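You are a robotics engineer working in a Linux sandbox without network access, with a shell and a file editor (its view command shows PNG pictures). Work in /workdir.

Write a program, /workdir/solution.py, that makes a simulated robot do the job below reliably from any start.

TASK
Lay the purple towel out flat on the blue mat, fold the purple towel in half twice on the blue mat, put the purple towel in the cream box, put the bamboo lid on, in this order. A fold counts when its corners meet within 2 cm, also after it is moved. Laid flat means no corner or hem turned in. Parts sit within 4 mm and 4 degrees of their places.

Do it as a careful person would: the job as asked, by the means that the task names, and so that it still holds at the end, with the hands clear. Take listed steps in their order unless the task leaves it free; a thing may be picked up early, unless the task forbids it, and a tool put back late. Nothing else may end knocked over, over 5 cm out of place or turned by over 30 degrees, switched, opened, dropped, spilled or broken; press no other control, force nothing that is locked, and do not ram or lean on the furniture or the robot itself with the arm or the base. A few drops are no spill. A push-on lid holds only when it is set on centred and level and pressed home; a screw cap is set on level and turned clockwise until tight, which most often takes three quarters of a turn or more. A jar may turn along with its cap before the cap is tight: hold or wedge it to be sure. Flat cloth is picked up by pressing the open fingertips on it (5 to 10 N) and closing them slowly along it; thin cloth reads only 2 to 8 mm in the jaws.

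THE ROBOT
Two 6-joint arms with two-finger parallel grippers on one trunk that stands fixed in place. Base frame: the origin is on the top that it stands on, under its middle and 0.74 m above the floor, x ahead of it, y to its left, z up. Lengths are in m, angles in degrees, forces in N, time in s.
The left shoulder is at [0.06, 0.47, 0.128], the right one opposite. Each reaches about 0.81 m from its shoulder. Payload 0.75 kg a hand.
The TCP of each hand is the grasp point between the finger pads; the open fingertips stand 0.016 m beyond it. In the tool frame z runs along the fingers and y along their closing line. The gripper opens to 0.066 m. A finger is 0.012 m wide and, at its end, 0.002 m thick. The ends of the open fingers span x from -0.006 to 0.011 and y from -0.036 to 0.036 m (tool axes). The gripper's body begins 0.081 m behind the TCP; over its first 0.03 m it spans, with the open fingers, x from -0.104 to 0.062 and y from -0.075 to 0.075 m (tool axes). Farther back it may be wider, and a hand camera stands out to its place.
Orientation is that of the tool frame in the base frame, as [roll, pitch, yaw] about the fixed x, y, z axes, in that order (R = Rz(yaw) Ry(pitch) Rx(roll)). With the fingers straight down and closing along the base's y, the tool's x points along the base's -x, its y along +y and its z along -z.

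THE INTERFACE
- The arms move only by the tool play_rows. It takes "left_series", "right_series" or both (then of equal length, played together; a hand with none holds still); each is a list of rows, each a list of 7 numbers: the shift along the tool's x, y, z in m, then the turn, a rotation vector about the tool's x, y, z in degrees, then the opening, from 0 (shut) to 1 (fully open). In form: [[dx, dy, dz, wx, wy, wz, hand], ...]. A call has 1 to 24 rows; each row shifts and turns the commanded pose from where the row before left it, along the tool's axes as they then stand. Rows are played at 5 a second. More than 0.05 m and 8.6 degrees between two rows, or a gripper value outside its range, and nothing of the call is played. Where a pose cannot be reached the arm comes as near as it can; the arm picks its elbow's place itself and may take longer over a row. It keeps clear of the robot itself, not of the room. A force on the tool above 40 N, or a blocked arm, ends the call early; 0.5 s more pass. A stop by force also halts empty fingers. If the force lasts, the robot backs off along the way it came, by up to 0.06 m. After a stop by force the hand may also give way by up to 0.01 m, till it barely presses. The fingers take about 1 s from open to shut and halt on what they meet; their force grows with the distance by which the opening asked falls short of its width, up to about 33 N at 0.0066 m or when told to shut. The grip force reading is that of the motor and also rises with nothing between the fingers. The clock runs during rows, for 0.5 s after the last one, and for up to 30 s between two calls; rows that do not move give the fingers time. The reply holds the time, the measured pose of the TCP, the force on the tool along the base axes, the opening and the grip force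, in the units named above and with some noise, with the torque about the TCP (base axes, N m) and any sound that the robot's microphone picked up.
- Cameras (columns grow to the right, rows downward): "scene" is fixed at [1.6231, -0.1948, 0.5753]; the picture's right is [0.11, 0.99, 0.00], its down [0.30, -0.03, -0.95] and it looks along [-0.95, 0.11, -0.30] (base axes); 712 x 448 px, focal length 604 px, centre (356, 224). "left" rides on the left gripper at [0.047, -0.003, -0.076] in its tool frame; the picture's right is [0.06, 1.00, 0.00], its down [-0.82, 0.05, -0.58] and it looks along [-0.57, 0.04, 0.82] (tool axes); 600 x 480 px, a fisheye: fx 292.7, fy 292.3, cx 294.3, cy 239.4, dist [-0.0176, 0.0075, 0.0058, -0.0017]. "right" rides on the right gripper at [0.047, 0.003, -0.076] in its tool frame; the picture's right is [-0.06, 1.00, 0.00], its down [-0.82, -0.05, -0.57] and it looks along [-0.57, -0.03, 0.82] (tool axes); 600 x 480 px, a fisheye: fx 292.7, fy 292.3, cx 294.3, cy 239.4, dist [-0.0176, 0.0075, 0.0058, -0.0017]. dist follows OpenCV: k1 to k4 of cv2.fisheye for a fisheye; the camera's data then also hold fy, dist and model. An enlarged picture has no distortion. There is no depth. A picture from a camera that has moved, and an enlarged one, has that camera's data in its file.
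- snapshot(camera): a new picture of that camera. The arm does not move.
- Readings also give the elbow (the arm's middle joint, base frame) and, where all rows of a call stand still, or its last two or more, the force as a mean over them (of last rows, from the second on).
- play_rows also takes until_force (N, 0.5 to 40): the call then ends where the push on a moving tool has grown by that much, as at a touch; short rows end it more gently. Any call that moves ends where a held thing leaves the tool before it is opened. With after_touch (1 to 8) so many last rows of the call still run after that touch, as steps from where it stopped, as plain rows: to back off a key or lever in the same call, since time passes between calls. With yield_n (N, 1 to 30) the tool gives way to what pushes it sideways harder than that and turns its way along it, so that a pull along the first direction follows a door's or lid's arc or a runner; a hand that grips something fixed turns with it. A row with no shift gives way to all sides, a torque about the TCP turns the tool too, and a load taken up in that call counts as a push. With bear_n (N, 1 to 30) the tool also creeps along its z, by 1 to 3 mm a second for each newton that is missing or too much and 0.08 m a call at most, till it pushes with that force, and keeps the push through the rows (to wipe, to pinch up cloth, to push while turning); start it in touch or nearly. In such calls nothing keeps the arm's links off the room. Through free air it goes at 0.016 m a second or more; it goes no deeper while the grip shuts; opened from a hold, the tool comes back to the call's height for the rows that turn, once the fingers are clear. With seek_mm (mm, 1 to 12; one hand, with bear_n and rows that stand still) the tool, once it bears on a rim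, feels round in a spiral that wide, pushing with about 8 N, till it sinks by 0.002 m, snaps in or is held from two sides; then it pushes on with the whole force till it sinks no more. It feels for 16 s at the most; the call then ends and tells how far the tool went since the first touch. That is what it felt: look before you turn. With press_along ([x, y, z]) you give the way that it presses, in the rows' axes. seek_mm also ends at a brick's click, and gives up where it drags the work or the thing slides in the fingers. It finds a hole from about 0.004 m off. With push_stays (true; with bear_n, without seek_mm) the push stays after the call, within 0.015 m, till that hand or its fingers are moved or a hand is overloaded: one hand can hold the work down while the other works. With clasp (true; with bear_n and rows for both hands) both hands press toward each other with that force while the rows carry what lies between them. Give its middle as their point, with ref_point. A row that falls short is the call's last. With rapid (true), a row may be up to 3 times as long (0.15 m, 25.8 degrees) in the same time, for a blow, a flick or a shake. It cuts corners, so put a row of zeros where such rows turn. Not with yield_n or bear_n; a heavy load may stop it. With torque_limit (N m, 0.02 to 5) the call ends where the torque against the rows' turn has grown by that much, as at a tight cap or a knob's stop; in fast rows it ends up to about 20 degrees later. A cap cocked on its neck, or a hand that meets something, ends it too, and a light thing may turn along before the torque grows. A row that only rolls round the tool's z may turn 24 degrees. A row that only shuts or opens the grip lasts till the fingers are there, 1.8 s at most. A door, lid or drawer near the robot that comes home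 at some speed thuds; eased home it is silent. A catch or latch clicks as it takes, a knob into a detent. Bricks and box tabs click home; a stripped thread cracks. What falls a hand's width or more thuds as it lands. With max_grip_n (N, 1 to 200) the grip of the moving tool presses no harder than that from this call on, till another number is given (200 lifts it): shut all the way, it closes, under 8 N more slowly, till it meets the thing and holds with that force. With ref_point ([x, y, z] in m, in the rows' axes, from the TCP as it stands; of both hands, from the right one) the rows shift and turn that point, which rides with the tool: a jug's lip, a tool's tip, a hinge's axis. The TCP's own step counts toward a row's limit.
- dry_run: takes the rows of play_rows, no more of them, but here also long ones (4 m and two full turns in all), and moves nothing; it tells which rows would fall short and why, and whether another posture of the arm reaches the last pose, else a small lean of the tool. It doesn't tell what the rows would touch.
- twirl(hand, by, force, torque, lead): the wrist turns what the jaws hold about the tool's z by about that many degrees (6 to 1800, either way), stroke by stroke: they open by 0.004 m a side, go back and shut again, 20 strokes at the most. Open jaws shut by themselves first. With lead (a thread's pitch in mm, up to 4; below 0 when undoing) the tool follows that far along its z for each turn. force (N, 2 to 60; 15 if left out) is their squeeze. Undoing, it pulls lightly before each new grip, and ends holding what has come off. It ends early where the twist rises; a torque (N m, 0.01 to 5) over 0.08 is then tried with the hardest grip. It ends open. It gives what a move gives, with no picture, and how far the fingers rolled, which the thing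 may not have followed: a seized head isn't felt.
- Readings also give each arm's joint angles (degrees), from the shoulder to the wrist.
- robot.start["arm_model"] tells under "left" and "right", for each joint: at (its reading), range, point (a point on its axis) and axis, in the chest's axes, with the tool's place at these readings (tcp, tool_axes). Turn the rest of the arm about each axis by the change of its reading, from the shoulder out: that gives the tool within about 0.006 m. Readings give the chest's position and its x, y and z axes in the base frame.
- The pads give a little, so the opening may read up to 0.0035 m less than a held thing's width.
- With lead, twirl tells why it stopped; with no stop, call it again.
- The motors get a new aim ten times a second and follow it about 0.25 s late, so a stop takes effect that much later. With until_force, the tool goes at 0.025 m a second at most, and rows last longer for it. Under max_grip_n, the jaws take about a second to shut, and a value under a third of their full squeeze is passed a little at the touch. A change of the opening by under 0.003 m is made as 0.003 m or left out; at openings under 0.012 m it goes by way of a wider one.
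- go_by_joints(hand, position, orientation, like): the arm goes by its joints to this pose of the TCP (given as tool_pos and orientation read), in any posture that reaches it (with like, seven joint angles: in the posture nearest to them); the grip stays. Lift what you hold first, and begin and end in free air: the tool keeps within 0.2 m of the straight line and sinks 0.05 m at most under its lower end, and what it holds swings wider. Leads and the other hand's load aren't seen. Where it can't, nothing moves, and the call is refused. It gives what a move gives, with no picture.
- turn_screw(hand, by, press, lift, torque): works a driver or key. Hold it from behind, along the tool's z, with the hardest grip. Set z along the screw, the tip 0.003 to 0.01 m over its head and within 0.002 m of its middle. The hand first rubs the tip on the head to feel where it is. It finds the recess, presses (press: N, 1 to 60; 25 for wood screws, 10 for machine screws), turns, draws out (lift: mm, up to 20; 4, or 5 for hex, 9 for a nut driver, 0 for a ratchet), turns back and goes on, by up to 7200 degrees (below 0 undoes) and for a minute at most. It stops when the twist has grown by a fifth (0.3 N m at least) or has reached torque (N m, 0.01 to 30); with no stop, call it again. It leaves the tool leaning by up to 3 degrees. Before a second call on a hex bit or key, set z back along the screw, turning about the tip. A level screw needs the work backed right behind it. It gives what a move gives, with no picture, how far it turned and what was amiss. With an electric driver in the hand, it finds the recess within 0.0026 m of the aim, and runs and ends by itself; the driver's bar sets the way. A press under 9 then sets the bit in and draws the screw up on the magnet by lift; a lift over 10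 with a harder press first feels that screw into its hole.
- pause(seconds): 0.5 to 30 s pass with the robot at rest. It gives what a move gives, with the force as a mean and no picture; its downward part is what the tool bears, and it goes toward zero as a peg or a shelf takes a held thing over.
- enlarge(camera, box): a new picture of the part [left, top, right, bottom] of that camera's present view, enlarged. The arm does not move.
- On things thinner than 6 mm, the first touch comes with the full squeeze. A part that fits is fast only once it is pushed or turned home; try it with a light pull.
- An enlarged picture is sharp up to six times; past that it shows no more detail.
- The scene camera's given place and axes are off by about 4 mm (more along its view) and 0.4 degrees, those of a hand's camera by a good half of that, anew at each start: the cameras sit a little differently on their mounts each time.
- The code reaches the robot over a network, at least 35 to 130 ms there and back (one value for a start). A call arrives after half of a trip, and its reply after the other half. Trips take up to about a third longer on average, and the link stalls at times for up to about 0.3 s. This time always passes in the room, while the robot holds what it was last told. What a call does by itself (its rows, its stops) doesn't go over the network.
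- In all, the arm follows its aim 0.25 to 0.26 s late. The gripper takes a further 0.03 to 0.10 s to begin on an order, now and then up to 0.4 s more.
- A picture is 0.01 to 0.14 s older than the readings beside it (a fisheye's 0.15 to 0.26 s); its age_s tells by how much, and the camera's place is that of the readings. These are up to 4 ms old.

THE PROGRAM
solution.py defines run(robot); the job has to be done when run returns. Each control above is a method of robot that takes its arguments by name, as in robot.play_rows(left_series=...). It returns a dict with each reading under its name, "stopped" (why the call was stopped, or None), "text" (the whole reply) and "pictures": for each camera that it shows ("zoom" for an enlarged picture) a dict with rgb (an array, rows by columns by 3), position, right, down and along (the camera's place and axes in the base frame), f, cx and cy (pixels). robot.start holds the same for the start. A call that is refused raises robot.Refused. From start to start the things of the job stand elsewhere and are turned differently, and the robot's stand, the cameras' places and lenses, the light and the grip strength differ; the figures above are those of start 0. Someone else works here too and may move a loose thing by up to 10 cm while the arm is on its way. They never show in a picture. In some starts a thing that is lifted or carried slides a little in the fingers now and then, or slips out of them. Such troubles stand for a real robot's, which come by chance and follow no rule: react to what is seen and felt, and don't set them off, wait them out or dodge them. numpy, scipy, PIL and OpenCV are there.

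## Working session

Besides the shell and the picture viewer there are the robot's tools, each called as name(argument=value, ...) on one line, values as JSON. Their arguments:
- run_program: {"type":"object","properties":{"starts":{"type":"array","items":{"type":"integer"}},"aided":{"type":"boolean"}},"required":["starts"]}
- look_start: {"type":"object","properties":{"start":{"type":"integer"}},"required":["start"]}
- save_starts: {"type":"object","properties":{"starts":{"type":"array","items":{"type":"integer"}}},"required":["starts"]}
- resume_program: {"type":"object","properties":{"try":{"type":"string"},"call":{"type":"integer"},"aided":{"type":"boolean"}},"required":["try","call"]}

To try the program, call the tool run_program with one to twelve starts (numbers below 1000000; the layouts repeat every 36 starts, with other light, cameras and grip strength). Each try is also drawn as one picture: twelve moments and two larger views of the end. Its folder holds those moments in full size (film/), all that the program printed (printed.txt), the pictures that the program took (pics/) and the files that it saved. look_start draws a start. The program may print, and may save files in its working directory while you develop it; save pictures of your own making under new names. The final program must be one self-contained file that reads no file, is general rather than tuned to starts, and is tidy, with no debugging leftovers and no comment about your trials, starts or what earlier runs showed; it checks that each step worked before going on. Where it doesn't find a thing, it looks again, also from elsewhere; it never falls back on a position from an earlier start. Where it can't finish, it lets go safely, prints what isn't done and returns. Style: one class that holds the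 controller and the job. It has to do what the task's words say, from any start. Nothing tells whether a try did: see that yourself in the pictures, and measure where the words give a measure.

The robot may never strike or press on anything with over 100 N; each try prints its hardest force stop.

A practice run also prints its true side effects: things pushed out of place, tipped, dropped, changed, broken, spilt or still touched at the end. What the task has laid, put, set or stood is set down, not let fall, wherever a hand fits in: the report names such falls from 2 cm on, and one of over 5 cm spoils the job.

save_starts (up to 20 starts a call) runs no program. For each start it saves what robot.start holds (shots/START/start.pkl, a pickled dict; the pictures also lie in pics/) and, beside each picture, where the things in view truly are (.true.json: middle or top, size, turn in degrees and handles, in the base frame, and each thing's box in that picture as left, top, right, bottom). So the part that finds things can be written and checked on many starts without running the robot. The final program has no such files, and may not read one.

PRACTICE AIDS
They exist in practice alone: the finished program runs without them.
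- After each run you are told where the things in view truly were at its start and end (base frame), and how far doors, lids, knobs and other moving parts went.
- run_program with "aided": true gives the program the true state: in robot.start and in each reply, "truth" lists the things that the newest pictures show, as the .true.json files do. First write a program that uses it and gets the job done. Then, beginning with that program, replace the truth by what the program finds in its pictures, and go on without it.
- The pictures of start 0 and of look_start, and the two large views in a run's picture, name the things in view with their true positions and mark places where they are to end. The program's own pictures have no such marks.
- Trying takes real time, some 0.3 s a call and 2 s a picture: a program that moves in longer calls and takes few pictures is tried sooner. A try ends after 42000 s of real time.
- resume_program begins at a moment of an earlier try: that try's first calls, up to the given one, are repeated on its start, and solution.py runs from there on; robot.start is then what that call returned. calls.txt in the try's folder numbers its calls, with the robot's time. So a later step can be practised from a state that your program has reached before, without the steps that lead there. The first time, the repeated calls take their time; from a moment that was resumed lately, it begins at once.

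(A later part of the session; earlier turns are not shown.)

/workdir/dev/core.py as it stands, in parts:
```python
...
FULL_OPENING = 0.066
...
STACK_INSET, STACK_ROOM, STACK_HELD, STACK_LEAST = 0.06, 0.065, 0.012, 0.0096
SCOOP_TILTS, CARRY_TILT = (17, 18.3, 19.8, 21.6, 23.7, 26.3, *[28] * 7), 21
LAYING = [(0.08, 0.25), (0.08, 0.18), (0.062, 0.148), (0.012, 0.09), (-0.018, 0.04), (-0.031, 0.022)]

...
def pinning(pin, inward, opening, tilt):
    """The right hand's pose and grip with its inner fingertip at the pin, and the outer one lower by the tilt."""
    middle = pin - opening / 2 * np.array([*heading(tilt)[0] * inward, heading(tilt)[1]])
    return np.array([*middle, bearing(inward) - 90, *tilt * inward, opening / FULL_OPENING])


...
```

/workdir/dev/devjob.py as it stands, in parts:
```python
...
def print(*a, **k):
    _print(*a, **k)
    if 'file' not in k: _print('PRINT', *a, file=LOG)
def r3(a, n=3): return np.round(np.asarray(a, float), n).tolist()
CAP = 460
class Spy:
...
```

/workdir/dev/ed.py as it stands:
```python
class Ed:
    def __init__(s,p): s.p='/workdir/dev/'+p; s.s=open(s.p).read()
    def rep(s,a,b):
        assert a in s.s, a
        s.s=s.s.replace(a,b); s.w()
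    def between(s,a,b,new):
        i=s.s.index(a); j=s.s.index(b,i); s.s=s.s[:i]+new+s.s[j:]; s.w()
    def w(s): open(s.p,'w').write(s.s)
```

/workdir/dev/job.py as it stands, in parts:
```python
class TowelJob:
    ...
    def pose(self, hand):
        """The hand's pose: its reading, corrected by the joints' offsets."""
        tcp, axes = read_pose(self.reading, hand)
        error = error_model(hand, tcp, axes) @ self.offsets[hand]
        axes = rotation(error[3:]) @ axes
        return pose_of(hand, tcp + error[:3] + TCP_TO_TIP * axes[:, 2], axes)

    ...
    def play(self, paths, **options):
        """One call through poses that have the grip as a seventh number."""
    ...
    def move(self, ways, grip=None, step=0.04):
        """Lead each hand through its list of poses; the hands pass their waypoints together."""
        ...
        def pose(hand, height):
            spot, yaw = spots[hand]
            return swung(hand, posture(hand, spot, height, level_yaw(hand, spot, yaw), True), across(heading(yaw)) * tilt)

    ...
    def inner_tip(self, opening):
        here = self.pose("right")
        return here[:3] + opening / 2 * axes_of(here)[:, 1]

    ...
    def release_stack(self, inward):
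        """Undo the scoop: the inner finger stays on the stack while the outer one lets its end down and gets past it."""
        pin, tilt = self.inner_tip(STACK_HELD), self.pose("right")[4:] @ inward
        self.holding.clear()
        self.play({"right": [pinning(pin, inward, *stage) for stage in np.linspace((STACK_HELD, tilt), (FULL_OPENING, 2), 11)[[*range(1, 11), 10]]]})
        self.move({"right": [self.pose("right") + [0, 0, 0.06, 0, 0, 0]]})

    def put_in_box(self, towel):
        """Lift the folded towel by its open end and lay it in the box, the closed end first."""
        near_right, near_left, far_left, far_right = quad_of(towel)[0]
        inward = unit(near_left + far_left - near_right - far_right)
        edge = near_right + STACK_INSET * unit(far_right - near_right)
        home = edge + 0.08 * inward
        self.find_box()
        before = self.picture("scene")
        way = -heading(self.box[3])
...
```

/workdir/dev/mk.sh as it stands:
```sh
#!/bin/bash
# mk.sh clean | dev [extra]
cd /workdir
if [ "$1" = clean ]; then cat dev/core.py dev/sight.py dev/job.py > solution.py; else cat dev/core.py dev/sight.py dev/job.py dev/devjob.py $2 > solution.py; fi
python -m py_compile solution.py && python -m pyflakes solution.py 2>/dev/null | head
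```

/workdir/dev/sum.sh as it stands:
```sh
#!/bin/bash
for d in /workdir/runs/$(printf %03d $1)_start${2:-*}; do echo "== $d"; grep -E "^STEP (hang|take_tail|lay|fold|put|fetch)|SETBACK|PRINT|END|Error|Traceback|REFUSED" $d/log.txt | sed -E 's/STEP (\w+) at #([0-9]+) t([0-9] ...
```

View /workdir/view/a.png

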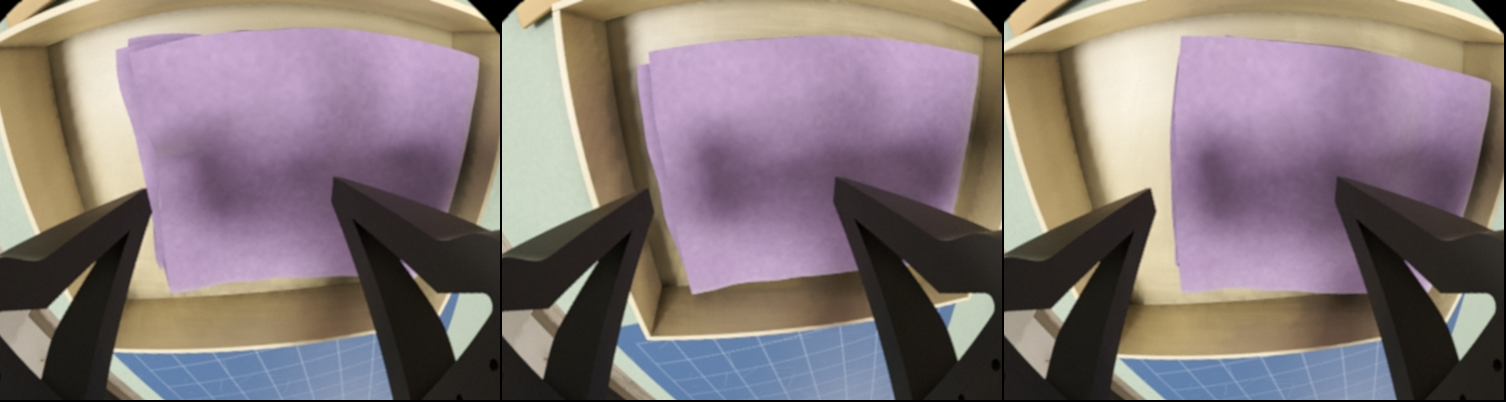

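```bash
cd /workdir/dev; python - <<'EOF'
from ed import Ed
import numpy as np
print([round(min(np.degrees(np.arcsin(min(21.5 / w, 1))), 28),1) for w in np.linspace(66, 12, 13)])
e=Ed('core.py')
e.rep("SCOOP_TILTS, CARRY_TILT = (17, 18.3, 19.8, 21.6, 23.7, 26.3, *[28] * 7), 21\n","SCOOP_TILTS, CARRY_TILT = (19, 20.5, 22, 24, 26.5, *[28] * 8), 21\n")
e.rep("(0.012, 0.09), (-0.018, 0.04), (-0.031, 0.022)]","(0.012, 0.1), (-0.035, 0.068), (-0.052, 0.054), (-0.027, 0.025)]")
e=Ed('job.py')
e.between('        pin, tilt = self.inner_tip(STACK_HELD)','    def put_in_box','''        pin, tilt = np.maximum(self.inner_tip(STACK_HELD), [-1, -1, 0.03]), self.pose("right")[4:] @ inward
        stages = np.linspace((STACK_HELD, tilt), (FULL_OPENING, 9), 11)[1:]
        self.holding.clear()
        self.play({"right": [pinning(pin, inward, *stage) for stage in stages]})
        self.move({"right": [pinning(pin + [0, 0, rise], inward, FULL_OPENING, 2) for rise in (0.003, 0.06)]})

''')
EOF
cd ..; sed -i 's/^CAP = 460/CAP = 420/' dev/devjob.py; dev/mk.sh dev
```

```text
[np.float64(19.0), np.float64(20.5), np.float64(22.2), np.float64(24.2), np.float64(26.6), 28, 28, 28, 28, 28, 28, 28, 28]
```

run_program(starts=[7,8,34,35], aided=true)

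```text
start 7: the program ran to its end; ended at 280 s after 201 calls; force stops 0; side effects: none; picture: runs/046_start7/film.png
truly, at the start (base frame, m): purple towel middle [0.429, 0.405, 0.026], its own corners [[0.432, 0.324, 0.003], [0.522, 0.451, 0.006], [0.3, 0.444, 0.003], [0.474, 0.323, 0.044]], 22% lying open; blue mat top [0.385, 0.055, 0.0], turned 90.0 degrees; cream box top [0.325, -0.252, 0.005], turned 84.0 degrees; cream box middle [0.325, -0.252, 0.028], turned 84.0 degrees; bamboo lid middle [0.355, -0.535, 0.017], turned 88.0 degrees
truly, at the end (base frame, m): purple towel middle [0.317, -0.254, 0.018], its own corners [[0.395, -0.33, 0.013], [0.399, -0.336, 0.018], [0.39, -0.33, 0.025], [0.409, -0.331, 0.008]], 26% lying open; blue mat top [0.385, 0.055, 0.0], turned 90.0 degrees; cream box top [0.325, -0.254, 0.005], turned 85.0 degrees; cream box middle [0.325, -0.254, 0.028], turned 85.0 degrees; bamboo lid middle [0.325, -0.253, 0.065], turned 85.0 degrees
Trying again: the lid is not where it was.
The job is done.

start 8: the program ran to its end; ended at 267 s after 196 calls; force stops 0; side effects: none; picture: runs/046_start8/film.png
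truly, at the start (base frame, m): purple towel middle [0.376, 0.457, 0.026], its own corners [[0.361, 0.377, 0.003], [0.481, 0.461, 0.009], [0.275, 0.528, 0.003], [0.383, 0.355, 0.04]], 23% lying open; blue mat top [0.335, 0.105, 0.0], turned 90.0 degrees; cream box top [0.334, -0.226, 0.005], turned 86.0 degrees; cream box middle [0.334, -0.226, 0.028], turned 86.0 degrees; bamboo lid middle [0.292, -0.47, 0.017], turned 94.0 degrees
truly, at the end (base frame, m): purple towel middle [0.335, -0.23, 0.019], its own corners [[0.429, -0.299, 0.028], [0.417, -0.303, 0.034], [0.408, -0.294, 0.039], [0.44, -0.289, 0.021]], 26% lying open; blue mat top [0.335, 0.105, 0.0], turned 90.0 degrees; cream box top [0.343, -0.225, 0.005], turned 86.0 degrees; cream box middle [0.343, -0.225, 0.028], turned 86.0 degrees; bamboo lid middle [0.344, -0.224, 0.065], turned 86.0 degrees; plug-in lamp tube middle [0.242, -0.36, -0.177], turned 90.0 degrees; plug-in lamp tube middle [0.242, -0.415, -0.177], turned 90.0 degrees; plug-in lamp tube middle [0.242, -0.305, -0.177], turned 90.0 degrees; plug-in lamp tube middle [0.242, -0.25, -0.177], turned 90.0 degrees
The job is done.

start 34: the program ran to its end; ended at 422 s after 277 calls; force stops 0; side effects: none; picture: runs/046_start34/film.png
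truly, at the start (base frame, m): purple towel middle [0.394, 0.401, 0.022], its own corners [[0.395, 0.325, 0.003], [0.51, 0.427, 0.013], [0.294, 0.478, 0.003], [0.413, 0.322, 0.05]], 30% lying open; blue mat top [0.385, 0.055, 0.0], turned 90.0 degrees; cream box top [0.39, -0.293, 0.005], turned 85.0 degrees; cream box middle [0.39, -0.293, 0.028], turned 85.0 degrees; bamboo lid middle [0.351, -0.538, 0.017], turned 88.0 degrees; mirror pan middle [0.319, 0.25, -0.172], turned 90.0 degrees; lamp cover board middle [0.245, 0.25, -0.187], turned 90.0 degrees
truly, at the end (base frame, m): purple towel middle [0.267, 0.331, 0.017], its own corners [[0.248, 0.307, 0.003], [0.247, 0.325, 0.003], [0.21, 0.347, 0.003], [0.3, 0.303, 0.003]], 25% lying open; blue mat top [0.385, 0.055, 0.0], turned 90.0 degrees; cream box top [0.39, -0.293, 0.005], turned 85.0 degrees; cream box middle [0.39, -0.293, 0.028], turned 85.0 degrees; bamboo lid middle [0.351, -0.538, 0.017], turned 88.0 degrees; mirror pan middle [0.319, 0.25, -0.172], turned 90.0 degrees; lamp cover board middle [0.245, 0.25, -0.187], turned 90.0 degrees; grille thumb nut middle [0.36, 0.345, -0.35], turned 90.0 degrees; battery cell middle [0.36, 0.213, -0.324], turned 90.0 degrees; grille thumb nut middle [0.36, 0.285, -0.35], turned 90.0 degrees; speed knob middle [0.29, 0.33, -0.349], turned 90.0 degrees; lamp tube board middle [0.245, -0.36, -0.183], turned 90.0 degrees; wrist rest lid middle [0.29, 0.2, -0.337], turned 90.0 degrees
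Trying again: the fingers did not catch all layers.
Trying again: the towel is not where it was.
Trying again: the towel did not hang by a corner.
Trying again: the towel did not hang by a corner.
Traceback (most recent call last):
  File "solution.py", line 1305, in picture
    v = super().picture(camera)
  File "solution.py", line 750, in picture
    self.reading, self.just_moved = self.robot.pause(seconds=0.5), False
                                    ~~~~~~~~~~~~~~~~^^^^^^^^^^^^^
  File "solution.py", line 1280, in f
    if s.t > CAP: raise KeyboardInterrupt('cap')
                  ^^^^^^^^^^^^^^^^^^^^^^^^^^^^^^
KeyboardInterrupt: cap

start 35: the program ran to its end; ended at 418 s after 281 calls; force stops 0; side effects: tw towel is still touched; picture: runs/046_start35/film.png
truly, at the start (base frame, m): purple towel middle [0.393, 0.457, 0.021], its own corners [[0.382, 0.384, 0.003], [0.502, 0.472, 0.012], [0.296, 0.535, 0.003], [0.391, 0.349, 0.025]], 28% lying open; blue mat top [0.385, 0.155, 0.0], turned 90.0 degrees; cream box top [0.385, -0.168, 0.005], turned 113.0 degrees; cream box middle [0.385, -0.168, 0.028], turned 113.0 degrees; bamboo lid middle [0.384, -0.441, 0.017], turned 89.0 degrees
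truly, at the end (base frame, m): purple towel middle [0.461, -0.152, 0.026], its own corners [[0.454, -0.147, 0.046], [0.448, -0.156, 0.084], [0.518, -0.149, 0.039], [0.453, -0.264, 0.008]], 21% lying open; blue mat top [0.385, 0.155, 0.0], turned 90.0 degrees; cream box top [0.405, -0.18, 0.005], turned 104.0 degrees; cream box middle [0.405, -0.18, 0.028], turned 104.0 degrees; bamboo lid middle [0.384, -0.441, 0.017], turned 89.0 degrees; exhaust screen middle [0.36, -0.26, -0.323], turned 90.0 degrees; fan motor middle [0.345, -0.175, -0.332], turned 90.0 degrees; exhaust screen middle [0.36, -0.34, -0.323], turned 90.0 degrees; fan impeller middle [0.25, -0.184, -0.348], turned 90.0 degrees
Trying again: the load slipped out of the fingers.
Trying again: a hand does not get to its place.
While clearing the hands: row 8 steps farther than a row can; nothing moved.
Stopped: row 8 steps farther than a row can; nothing moved.
While clearing the hands: row 8 steps farther than a row can; nothing moved.
Not done: put it in the box, put the lid on.
```

```bash
cd /workdir; dev/sum.sh 46; python dev/t_rel.py 46; grep -E "FOLDED" runs/046*/log.txt
```

```text
== /workdir/runs/046_start34
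hang_by_tip#15 take_tail#26 lay_by_diagonal#36 lay_out#47 lay_out#68 hang_by_tip#86 take_tail#97 lay_by_diagonal#107 lay_out#118 lay_out#136 fold_across#154 fold_along#178 put_in_box#200 SETBACK in put_in_box: the fingers did not catch all layers PRINT Trying again: the fingers did not catch all layers. hang_by_tip#228 SETBACK in hang_by_tip: the towel is not where it was SETBACK in spread: the towel is not where it was PRINT Trying again: the towel is not where it was. hang_by_tip#238 SETBACK in hang_by_tip: the towel did not hang by a corner SETBACK in spread: the towel did not hang by a corner PRINT Trying again: the towel did not hang by a corner. hang_by_tip#257 SETBACK in hang_by_tip: the towel did not hang by a corner SETBACK in spread: the towel did not hang by a corner PRINT Trying again: the towel did not hang by a corner. hang_by_tip#276 Traceback (most recent call last): END 421.8 
== /workdir/runs/046_start35
hang_by_tip#15 take_tail#26 lay_by_diagonal#37 lay_out#51 fold_across#70 SETBACK in fold_across: the load slipped out of the fingers PRINT Trying again: the load slipped out of the fingers. lay_out#90 hang_by_tip#108 take_tail#119 lay_by_diagonal#131 lay_out#142 lay_out#163 lay_out#184 fold_across#202 fold_along#226 put_in_box#249 SETBACK in release_stack: a hand does not get to its place SETBACK in put_in_box: a hand does not get to its place PRINT Trying again: a hand does not get to its place. REFUSED play_rows row 8 steps farther than a row can; nothing moved PRINT While clearing the hands: row 8 steps farther than a row can; nothing moved. REFUSED play_rows row 8 steps farther than a row can; nothing moved PRINT Stopped: row 8 steps farther than a row can; nothing moved. REFUSED play_rows row 8 steps farther than a row can; nothing moved PRINT While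 clearing the hands: row 8 steps farther than a row can; nothing moved. PRINT Not done: put it in the box, put the lid on. END 417.4 
== /workdir/runs/046_start7
hang_by_tip#15 take_tail#26 lay_by_diagonal#37 lay_out#48 lay_out#66 fold_across#84 fold_along#107 put_in_box#129 put_lid_on#155 SETBACK in grip_knob: the lid is not where it was SETBACK in put_lid_on: the lid is not where it was PRINT Trying again: the lid is not where it was. put_lid_on#169 PRINT The job is done. END 280.2 
== /workdir/runs/046_start8
hang_by_tip#21 take_tail#32 lay_by_diagonal#45 lay_out#56 lay_out#76 fold_across#95 fold_along#119 put_in_box#141 put_lid_on#167 PRINT The job is done. END 267.0 
-- 46 7 133
140 o66.0 tilt 19 tip[297 -59 12] bottom-tip(in,side,z)[-11 67 -9] rel[[-3 -7 6] [-4 -1 11] [6 -2 18]] spread 10
141 o11.7 tilt 29 tip[303 -28 12] bottom-tip(in,side,z)[-29 44 -9] rel[[0 -3 13] [-4 3 20] [12 14 42]] spread 21
143 o11.1 tilt 37 tip[297 46 240] bottom-tip(in,side,z)[-20 47 -24] rel[[2 5 14] [-3 11 20] [14 21 44]] spread 25
150 o10.8 tilt 20 tip[358 -273 26] bottom-tip(in,side,z)[-39 17 -18] rel[[4 17 17] [2 21 21] [16 32 48]] spread 36
151 o65.9 tilt 10 tip[380 -273 18] bottom-tip(in,side,z)[-34 54 -10] rel[[15 -1 5] [11 5 10] [20 -1 18]] spread 20
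152 o65.8 tilt 2 tip[383 -275 85] bottom-tip(in,side,z)[-30 53 -77] rel[[13 0 5] [10 6 10] [18 1 17]] spread 18
-- 46 8 145
152 o66.0 tilt 19 tip[274 -11 12] bottom-tip(in,side,z)[-27 70 -3] rel[[-4 -3 5] [13 -1 10] [22 -3 14]] spread 26
153 o11.2 tilt 29 tip[283 19 12] bottom-tip(in,side,z)[-48 47 -9] rel[[-2 0 22] [13 15 31] [24 14 37]] spread 29
155 o10.5 tilt 48 tip[278 97 237] bottom-tip(in,side,z)[-35 43 -34] rel[[-2 16 19] [23 31 54] [30 26 55]] spread 40
162 o10.3 tilt 21 tip[372 -229 26] bottom-tip(in,side,z)[-43 28 7] rel[[4 18 8] [20 36 22] [33 24 34]] spread 41
163 o66.0 tilt 10 tip[397 -227 20] bottom-tip(in,side,z)[-36 54 12] rel[[10 11 6] [21 14 11] [30 4 18]] spread 30
164 o66.0 tilt 2 tip[397 -233 83] bottom-tip(in,side,z)[-43 54 -62] rel[[10 11 7] [22 16 13] [32 7 18]] spread 32
-- 46 34 204
212 o66.0 tilt 19 tip[293 -60 12] bottom-tip(in,side,z)[-36 76 -8] rel[[-2 -13 5] [1 1 5] [11 0 12]] spread 18
213 o9.6 tilt 29 tip[295 -25 10] bottom-tip(in,side,z)[-49 48 -5] rel[[10 -11 12] [0 23 18] [6 24 23]] spread 35
216 o66.0 tilt 9 tip[293 -54 33] bottom-tip(in,side,z)[-24 75 -29] rel[[-4 -14 4] [1 6 2] [8 8 9]] spread 25
217 o66.0 tilt 1 tip[293 -48 84] bottom-tip(in,side,z)[-31 75 -80] rel[[-4 -14 4] [1 6 2] [8 8 9]] spread 25
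-- 46 35 253
260 o65.9 tilt 19 tip[286 29 13] bottom-tip(in,side,z)[-22 66 -7] rel[[-5 -6 3] [4 -3 9] [18 -6 22]] spread 23
261 o12.5 tilt 29 tip[296 62 12] bottom-tip(in,side,z)[-47 48 -8] rel[[-2 -6 11] [5 6 21] [32 10 42]] spread 38
263 o11.3 tilt 56 tip[292 141 241] bottom-tip(in,side,z)[-24 48 -41] rel[[2 9 12] [13 29 43] [29 21 64]] spread 35
270 o10.9 tilt 21 tip[440 -177 23] bottom-tip(in,side,z)[-49 33 -1] rel[[5 5 5] [13 17 14] [42 23 45]] spread 47
271 o65.9 tilt 10 tip[459 -171 18] bottom-tip(in,side,z)[-45 63 -8] rel[[16 -1 4] [24 3 8] [46 -14 44]] spread 48
272 o65.5 tilt -6 tip[463 -167 25] bottom-tip(in,side,z)[42 -90 -16] rel[[-75 103 37] [-72 92 64] [-14 158 23]] spread 159
273 o65.9 tilt -2 tip[464 -170 28] bottom-tip(in,side,z)[64 -67 -20] rel[[-91 77 38] [-89 65 75] [-48 124 31]] spread 133
274 o65.9 tilt -2 tip[464 -171 28] bottom-tip(in,side,z)[63 -67 -20] rel[[-90 76 38] [-87 66 75] [-46 123 31]] spread 132
275 o65.9 tilt -2 tip[465 -172 27] bottom-tip(in,side,z)[61 -68 -19] rel[[-88 77 38] [-85 67 76] [-44 124 31]] spread 132
276 o65.9 tilt -2 tip[464 -173 27] bottom-tip(in,side,z)[62 -68 -19] rel[[-88 77 38] [-85 67 76] [-45 124 32]] spread 132
runs/046_start34/log.txt:  FOLDED? True [-0.006, -0.002, -0.004, 0.001] 1.024 0
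runs/046_start34/log.txt:  FOLDED? True [-0.003, -0.007, -0.003, 0.001] 1.024 0
runs/046_start35/log.txt:  FOLDED? True [0.005, -0.004, -0.005, -0.009] 1.023 0
runs/046_start35/log.txt:  FOLDED? True [0.001, -0.001, 0.006, -0.007] 1.024 0
runs/046_start7/log.txt:  FOLDED? True [-0.009, -0.003, -0.004, 0.0] 1.01 0
runs/046_start7/log.txt:  FOLDED? True [-0.0, -0.002, -0.004, -0.003] 1.018 0
runs/046_start7/log.txt:  FOLDED? True [0.003, -0.004, -0.004, -0.008] 1.014 0
runs/046_start8/log.txt:  FOLDED? True [0.002, -0.001, -0.004, -0.009] 1.005 0
runs/046_start8/log.txt:  FOLDED? True [0.007, 0.003, 0.009, -0.008] 1.056 0
runs/046_start8/log.txt:  FOLDED? True [0.005, 0.009, -0.012, -0.005] 1.061 0
```

```bash
cd /workdir; python dev/t_fold.py 46 fold_along | cut -c1-150 | awk '/^--/{print;next} /o6[0-9]\.|o4[5-7]\./{last=$0;next} {if(last){print last;last=""};print}'; grep -E "PROGRESS" runs/046*/log.txt | grep -E "\([01],\)" | cut -c14-220
```

```text
-- 46 7 fold_along 107
112 l[294, 245, 11] o45.8 [[258 -144 23] [229 247 16] [232 256 7] [246 -141 3]]
113 l[296, 240, 3] o7.2 [[253 -129 18] [239 258 32] [245 270 19] [243 -125 3]]
114 l[287, 251, 37] o5.9 [[250 -112 17] [225 257 70] [231 275 48] [241 -110 3]]
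115 l[294, 284, 46] o5.9 [[241 -75 17] [233 290 77] [240 309 57] [231 -73 3]]
116 l[302, 104, 120] o5.9 [[241 -75 17] [241 94 154] [254 135 137] [231 -72 3]]
119 l[296, -13, 51] o5.9 [[241 -75 17] [235 -23 86] [245 14 68] [231 -72 3]]
120 l[295, -32, 28] o5.9 [[240 -75 16] [235 -48 61] [242 -8 47] [231 -72 3]]
121 l[295, -33, 28] o26.9 [[240 -74 16] [236 -62 48] [235 -53 48] [231 -72 3]]
122 l[295, -51, 77] o26.9 [[238 -75 9] [232 -76 14] [233 -66 21] [231 -72 3]]
-- 46 8 fold_along 119
124 l[282, 314, 9] o46.5 [[216 -80 19] [216 313 9] [218 326 4] [210 -71 10]]
125 l[287, 311, 5] o6.5 [[213 -62 19] [231 322 33] [237 327 33] [207 -56 10]]
126 l[277, 316, 41] o4.7 [[212 -49 19] [222 315 72] [228 321 70] [207 -45 10]]
127 l[281, 328, 41] o4.7 [[209 -36 19] [225 327 70] [231 333 69] [204 -32 10]]
128 l[284, 127, 122] o4.7 [[209 -36 19] [226 128 148] [233 133 147] [203 -32 10]]
131 l[267, 25, 51] o4.7 [[209 -36 19] [211 24 77] [217 29 77] [203 -32 10]]
132 l[269, 3, 28] o4.7 [[208 -39 19] [213 -5 53] [220 1 55] [203 -35 10]]
133 l[269, 0, 28] o26.7 [[208 -40 18] [209 -21 32] [211 -12 34] [204 -36 11]]
134 l[270, -16, 75] o26.7 [[206 -40 14] [204 -23 19] [207 -14 23] [203 -36 9]]
-- 46 34 fold_along 178
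183 l[297, 256, 8] o46.8 [[234 -130 9] [231 267 17] [233 269 8] [222 -128 4]]
184 l[296, 249, 3] o6.8 [[232 -116 9] [238 272 34] [244 279 18] [219 -114 4]]
185 l[290, 262, 39] o6.2 [[231 -101 9] [228 276 70] [235 290 48] [218 -99 4]]
186 l[296, 257, 46] o6.2 [[230 -99 9] [234 271 76] [243 287 56] [217 -97 4]]
187 l[293, 58, 121] o6.2 [[230 -99 9] [231 49 153] [250 95 139] [217 -97 4]]
190 l[282, -38, 45] o6.2 [[230 -99 9] [219 -44 77] [237 -3 65] [217 -97 4]]
191 l[283, -57, 29] o6.2 [[230 -99 9] [220 -68 61] [238 -25 52] [217 -97 4]]
192 l[283, -58, 30] o26.4 [[230 -99 9] [219 -82 48] [221 -72 50] [217 -97 4]]
193 l[283, -72, 70] o26.4 [[230 -99 9] [216 -96 9] [217 -86 16] [217 -97 4]]
-- 46 35 fold_along 226
231 l[292, 354, 10] o46.0 [[238 -42 14] [232 353 17] [228 364 3] [230 -34 6]]
232 l[295, 348, 4] o7.4 [[234 -27 14] [247 359 34] [248 372 7] [227 -19 6]]
233 l[283, 358, 41] o5.1 [[233 -13 15] [236 349 75] [232 376 46] [226 -8 7]]
234 l[294, 372, 45] o5.1 [[227 3 14] [245 362 76] [243 391 50] [220 8 7]]
235 l[299, 164, 120] o5.1 [[227 3 14] [250 155 148] [252 184 132] [220 8 7]]
238 l[285, 72, 45] o5.1 [[227 3 14] [236 62 74] [241 91 63] [220 8 7]]
239 l[282, 46, 31] o5.1 [[226 2 13] [233 35 59] [238 65 50] [220 7 7]]
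240 l[284, 42, 27] o5.1 [[226 2 13] [236 31 56] [240 61 47] [220 7 7]]
241 l[283, 42, 27] o26.1 [[226 2 13] [231 21 45] [233 41 47] [220 7 7]]
242 l[286, 29, 70] o26.1 [[226 2 9] [223 11 15] [226 25 28] [220 7 6]]
t34/log.txt:  PROGRESS (0,) -> 1 quad [[0.24, -0.109], [0.247, 0.278], [0.388, 0.274], [0.384, -0.115]] sides [0.387, 0.141, 0.389, 0.144] area 0.0575 unseen 0 creases 399 flaws [0.9, 0.3, 0.8, 0.4]
t34/log.txt:  PROGRESS (1,) -> 2 quad [[0.232, -0.075], [0.233, 0.111], [0.368, 0.102], [0.375, -0.084]] sides [0.186, 0.135, 0.186, 0.143] area 0.0275 unseen 0 creases 93 flaws [0.7, 0.7, 0.9, 0.3]
t35/log.txt:  PROGRESS (0,) -> -1 quad [[0.24, -0.009], [0.249, 0.378], [0.392, 0.383], [0.472, 0.024]] sides [0.387, 0.144, 0.368, 0.234] area 0.0704 unseen 0 creases 821 flaws [0.6, 0.9, 0.5, 0.5]
t35/log.txt:  PROGRESS (0,) -> 1 quad [[0.244, -0.035], [0.234, 0.363], [0.372, 0.363], [0.378, -0.024]] sides [0.398, 0.139, 0.388, 0.134] area 0.0575 unseen 0 creases 481 flaws [1.0, 0.3, 0.8, 0.4]
t35/log.txt:  PROGRESS (1,) -> 2 quad [[0.228, 0.018], [0.225, 0.208], [0.366, 0.205], [0.362, 0.01]] sides [0.19, 0.141, 0.195, 0.135] area 0.0275 unseen 0 creases 237 flaws [0.8, 0.9, 3.2, 2.8, 0.3, 0.4]
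t7/log.txt:  PROGRESS (0,) -> 1 quad [[0.251, -0.143], [0.235, 0.24], [0.375, 0.249], [0.394, -0.14]] sides [0.384, 0.14, 0.389, 0.143] area 0.0568 unseen 0 creases 343 flaws [1.3, 0.5, 0.6, 0.4]
t7/log.txt:  PROGRESS (1,) -> 2 quad [[0.237, -0.078], [0.233, 0.11], [0.373, 0.109], [0.377, -0.076]] sides [0.189, 0.14, 0.185, 0.139] area 0.0273 unseen 0 creases 91 flaws [0.5, 0.8, 0.5, 0.5]
t8/log.txt:  PROGRESS (0,) -> 1 quad [[0.225, -0.072], [0.227, 0.323], [0.369, 0.325], [0.359, -0.064]] sides [0.395, 0.142, 0.389, 0.134] area 0.0565 unseen 0 creases 344 flaws [0.8, 0.4, 0.7, 0.4]
t8/log.txt:  PROGRESS (1,) -> 2 quad [[0.213, -0.027], [0.213, 0.169], [0.357, 0.165], [0.346, -0.033]] sides [0.196, 0.145, 0.198, 0.134] area 0.0283 unseen 0 creases 128 flaws [0.4, 1.0, 0.5, 0.5]
```

```bash
cd /workdir; sed -n '/STEP release_stack/,$p' runs/046_start35/log.txt | cut -c1-220 | head -24
```

```text
STEP release_stack at #270 t403.1 v69
    #271 t405.7 w22 n10 |r [0.4597, -0.1751, 0.0362] [168.9, 1.6, -78.0] F[6.2, 3.4, -2.8] o0.0659 g0.1 
    #272 t411.1 w45 n24 |r [0.4628, -0.1713, 0.0439] [-172.9, -1.4, 98.8] F[10.4, 7.3, -0.3] o0.0655 g0.0 
    #273 t413.7 w19 n24 |r [0.4631, -0.1749, 0.046] [-175.9, 3.7, 38.9] F[11.2, 8.0, -0.6] o0.0659 g0.1  right hand out of reach, approached as far as the arm can: row 10 (row 10: joint 6 at its end (1 is at the shoulder
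    #274 t414.5 w6 n18 |r [0.4634, -0.1755, 0.0461] [-175.9, 3.7, 38.7] F[6.9, 6.4, -1.1] o0.0659 g0.1  right hand out of reach, approached as far as the arm can: row 1 (row 1: joint 6 at its end (1 is at the shoulder); 
    #275 t415.3 w6 n18 |r [0.4642, -0.177, 0.0458] [-175.6, 3.7, 38.4] F[10.3, 7.6, -0.4] o0.0659 g0.0  right hand out of reach, approached as far as the arm can: row 1 (row 1: joint 6 at its end (1 is at the shoulder); 
    #276 t416.1 w7 n18 |r [0.4635, -0.1776, 0.0458] [-175.6, 3.9, 38.2] F[1.5, 1.6, -2.1] o0.0659 g0.1  right hand out of reach, approached as far as the arm can: row 1 (row 1: joint 6 at its end (1 is at the shoulder); 
SETBACK in release_stack: a hand does not get to its place
SETBACK in put_in_box: a hand does not get to its place
  INBOX corners [[0.454, -0.147, 0.046], [0.448, -0.156, 0.084], [0.518, -0.149, 0.04], [0.453, -0.264, 0.008]] open 0.21
PRINT Trying again: a hand does not get to its place.
STEP recover at #276 t416.1 v69
REFUSED play_rows row 8 steps farther than a row can; nothing moved
PRINT While clearing the hands: row 8 steps farther than a row can; nothing moved.
STEP survey at #276 t416.1 v69
    #278 scene v69
REFUSED play_rows row 8 steps farther than a row can; nothing moved
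PRINT Stopped: row 8 steps farther than a row can; nothing moved.
STEP recover at #278 t417.4 v70
REFUSED play_rows row 8 steps farther than a row can; nothing moved
PRINT While clearing the hands: row 8 steps farther than a row can; nothing moved.
PRINT Not done: put it in the box, put the lid on.
END 417.4
```

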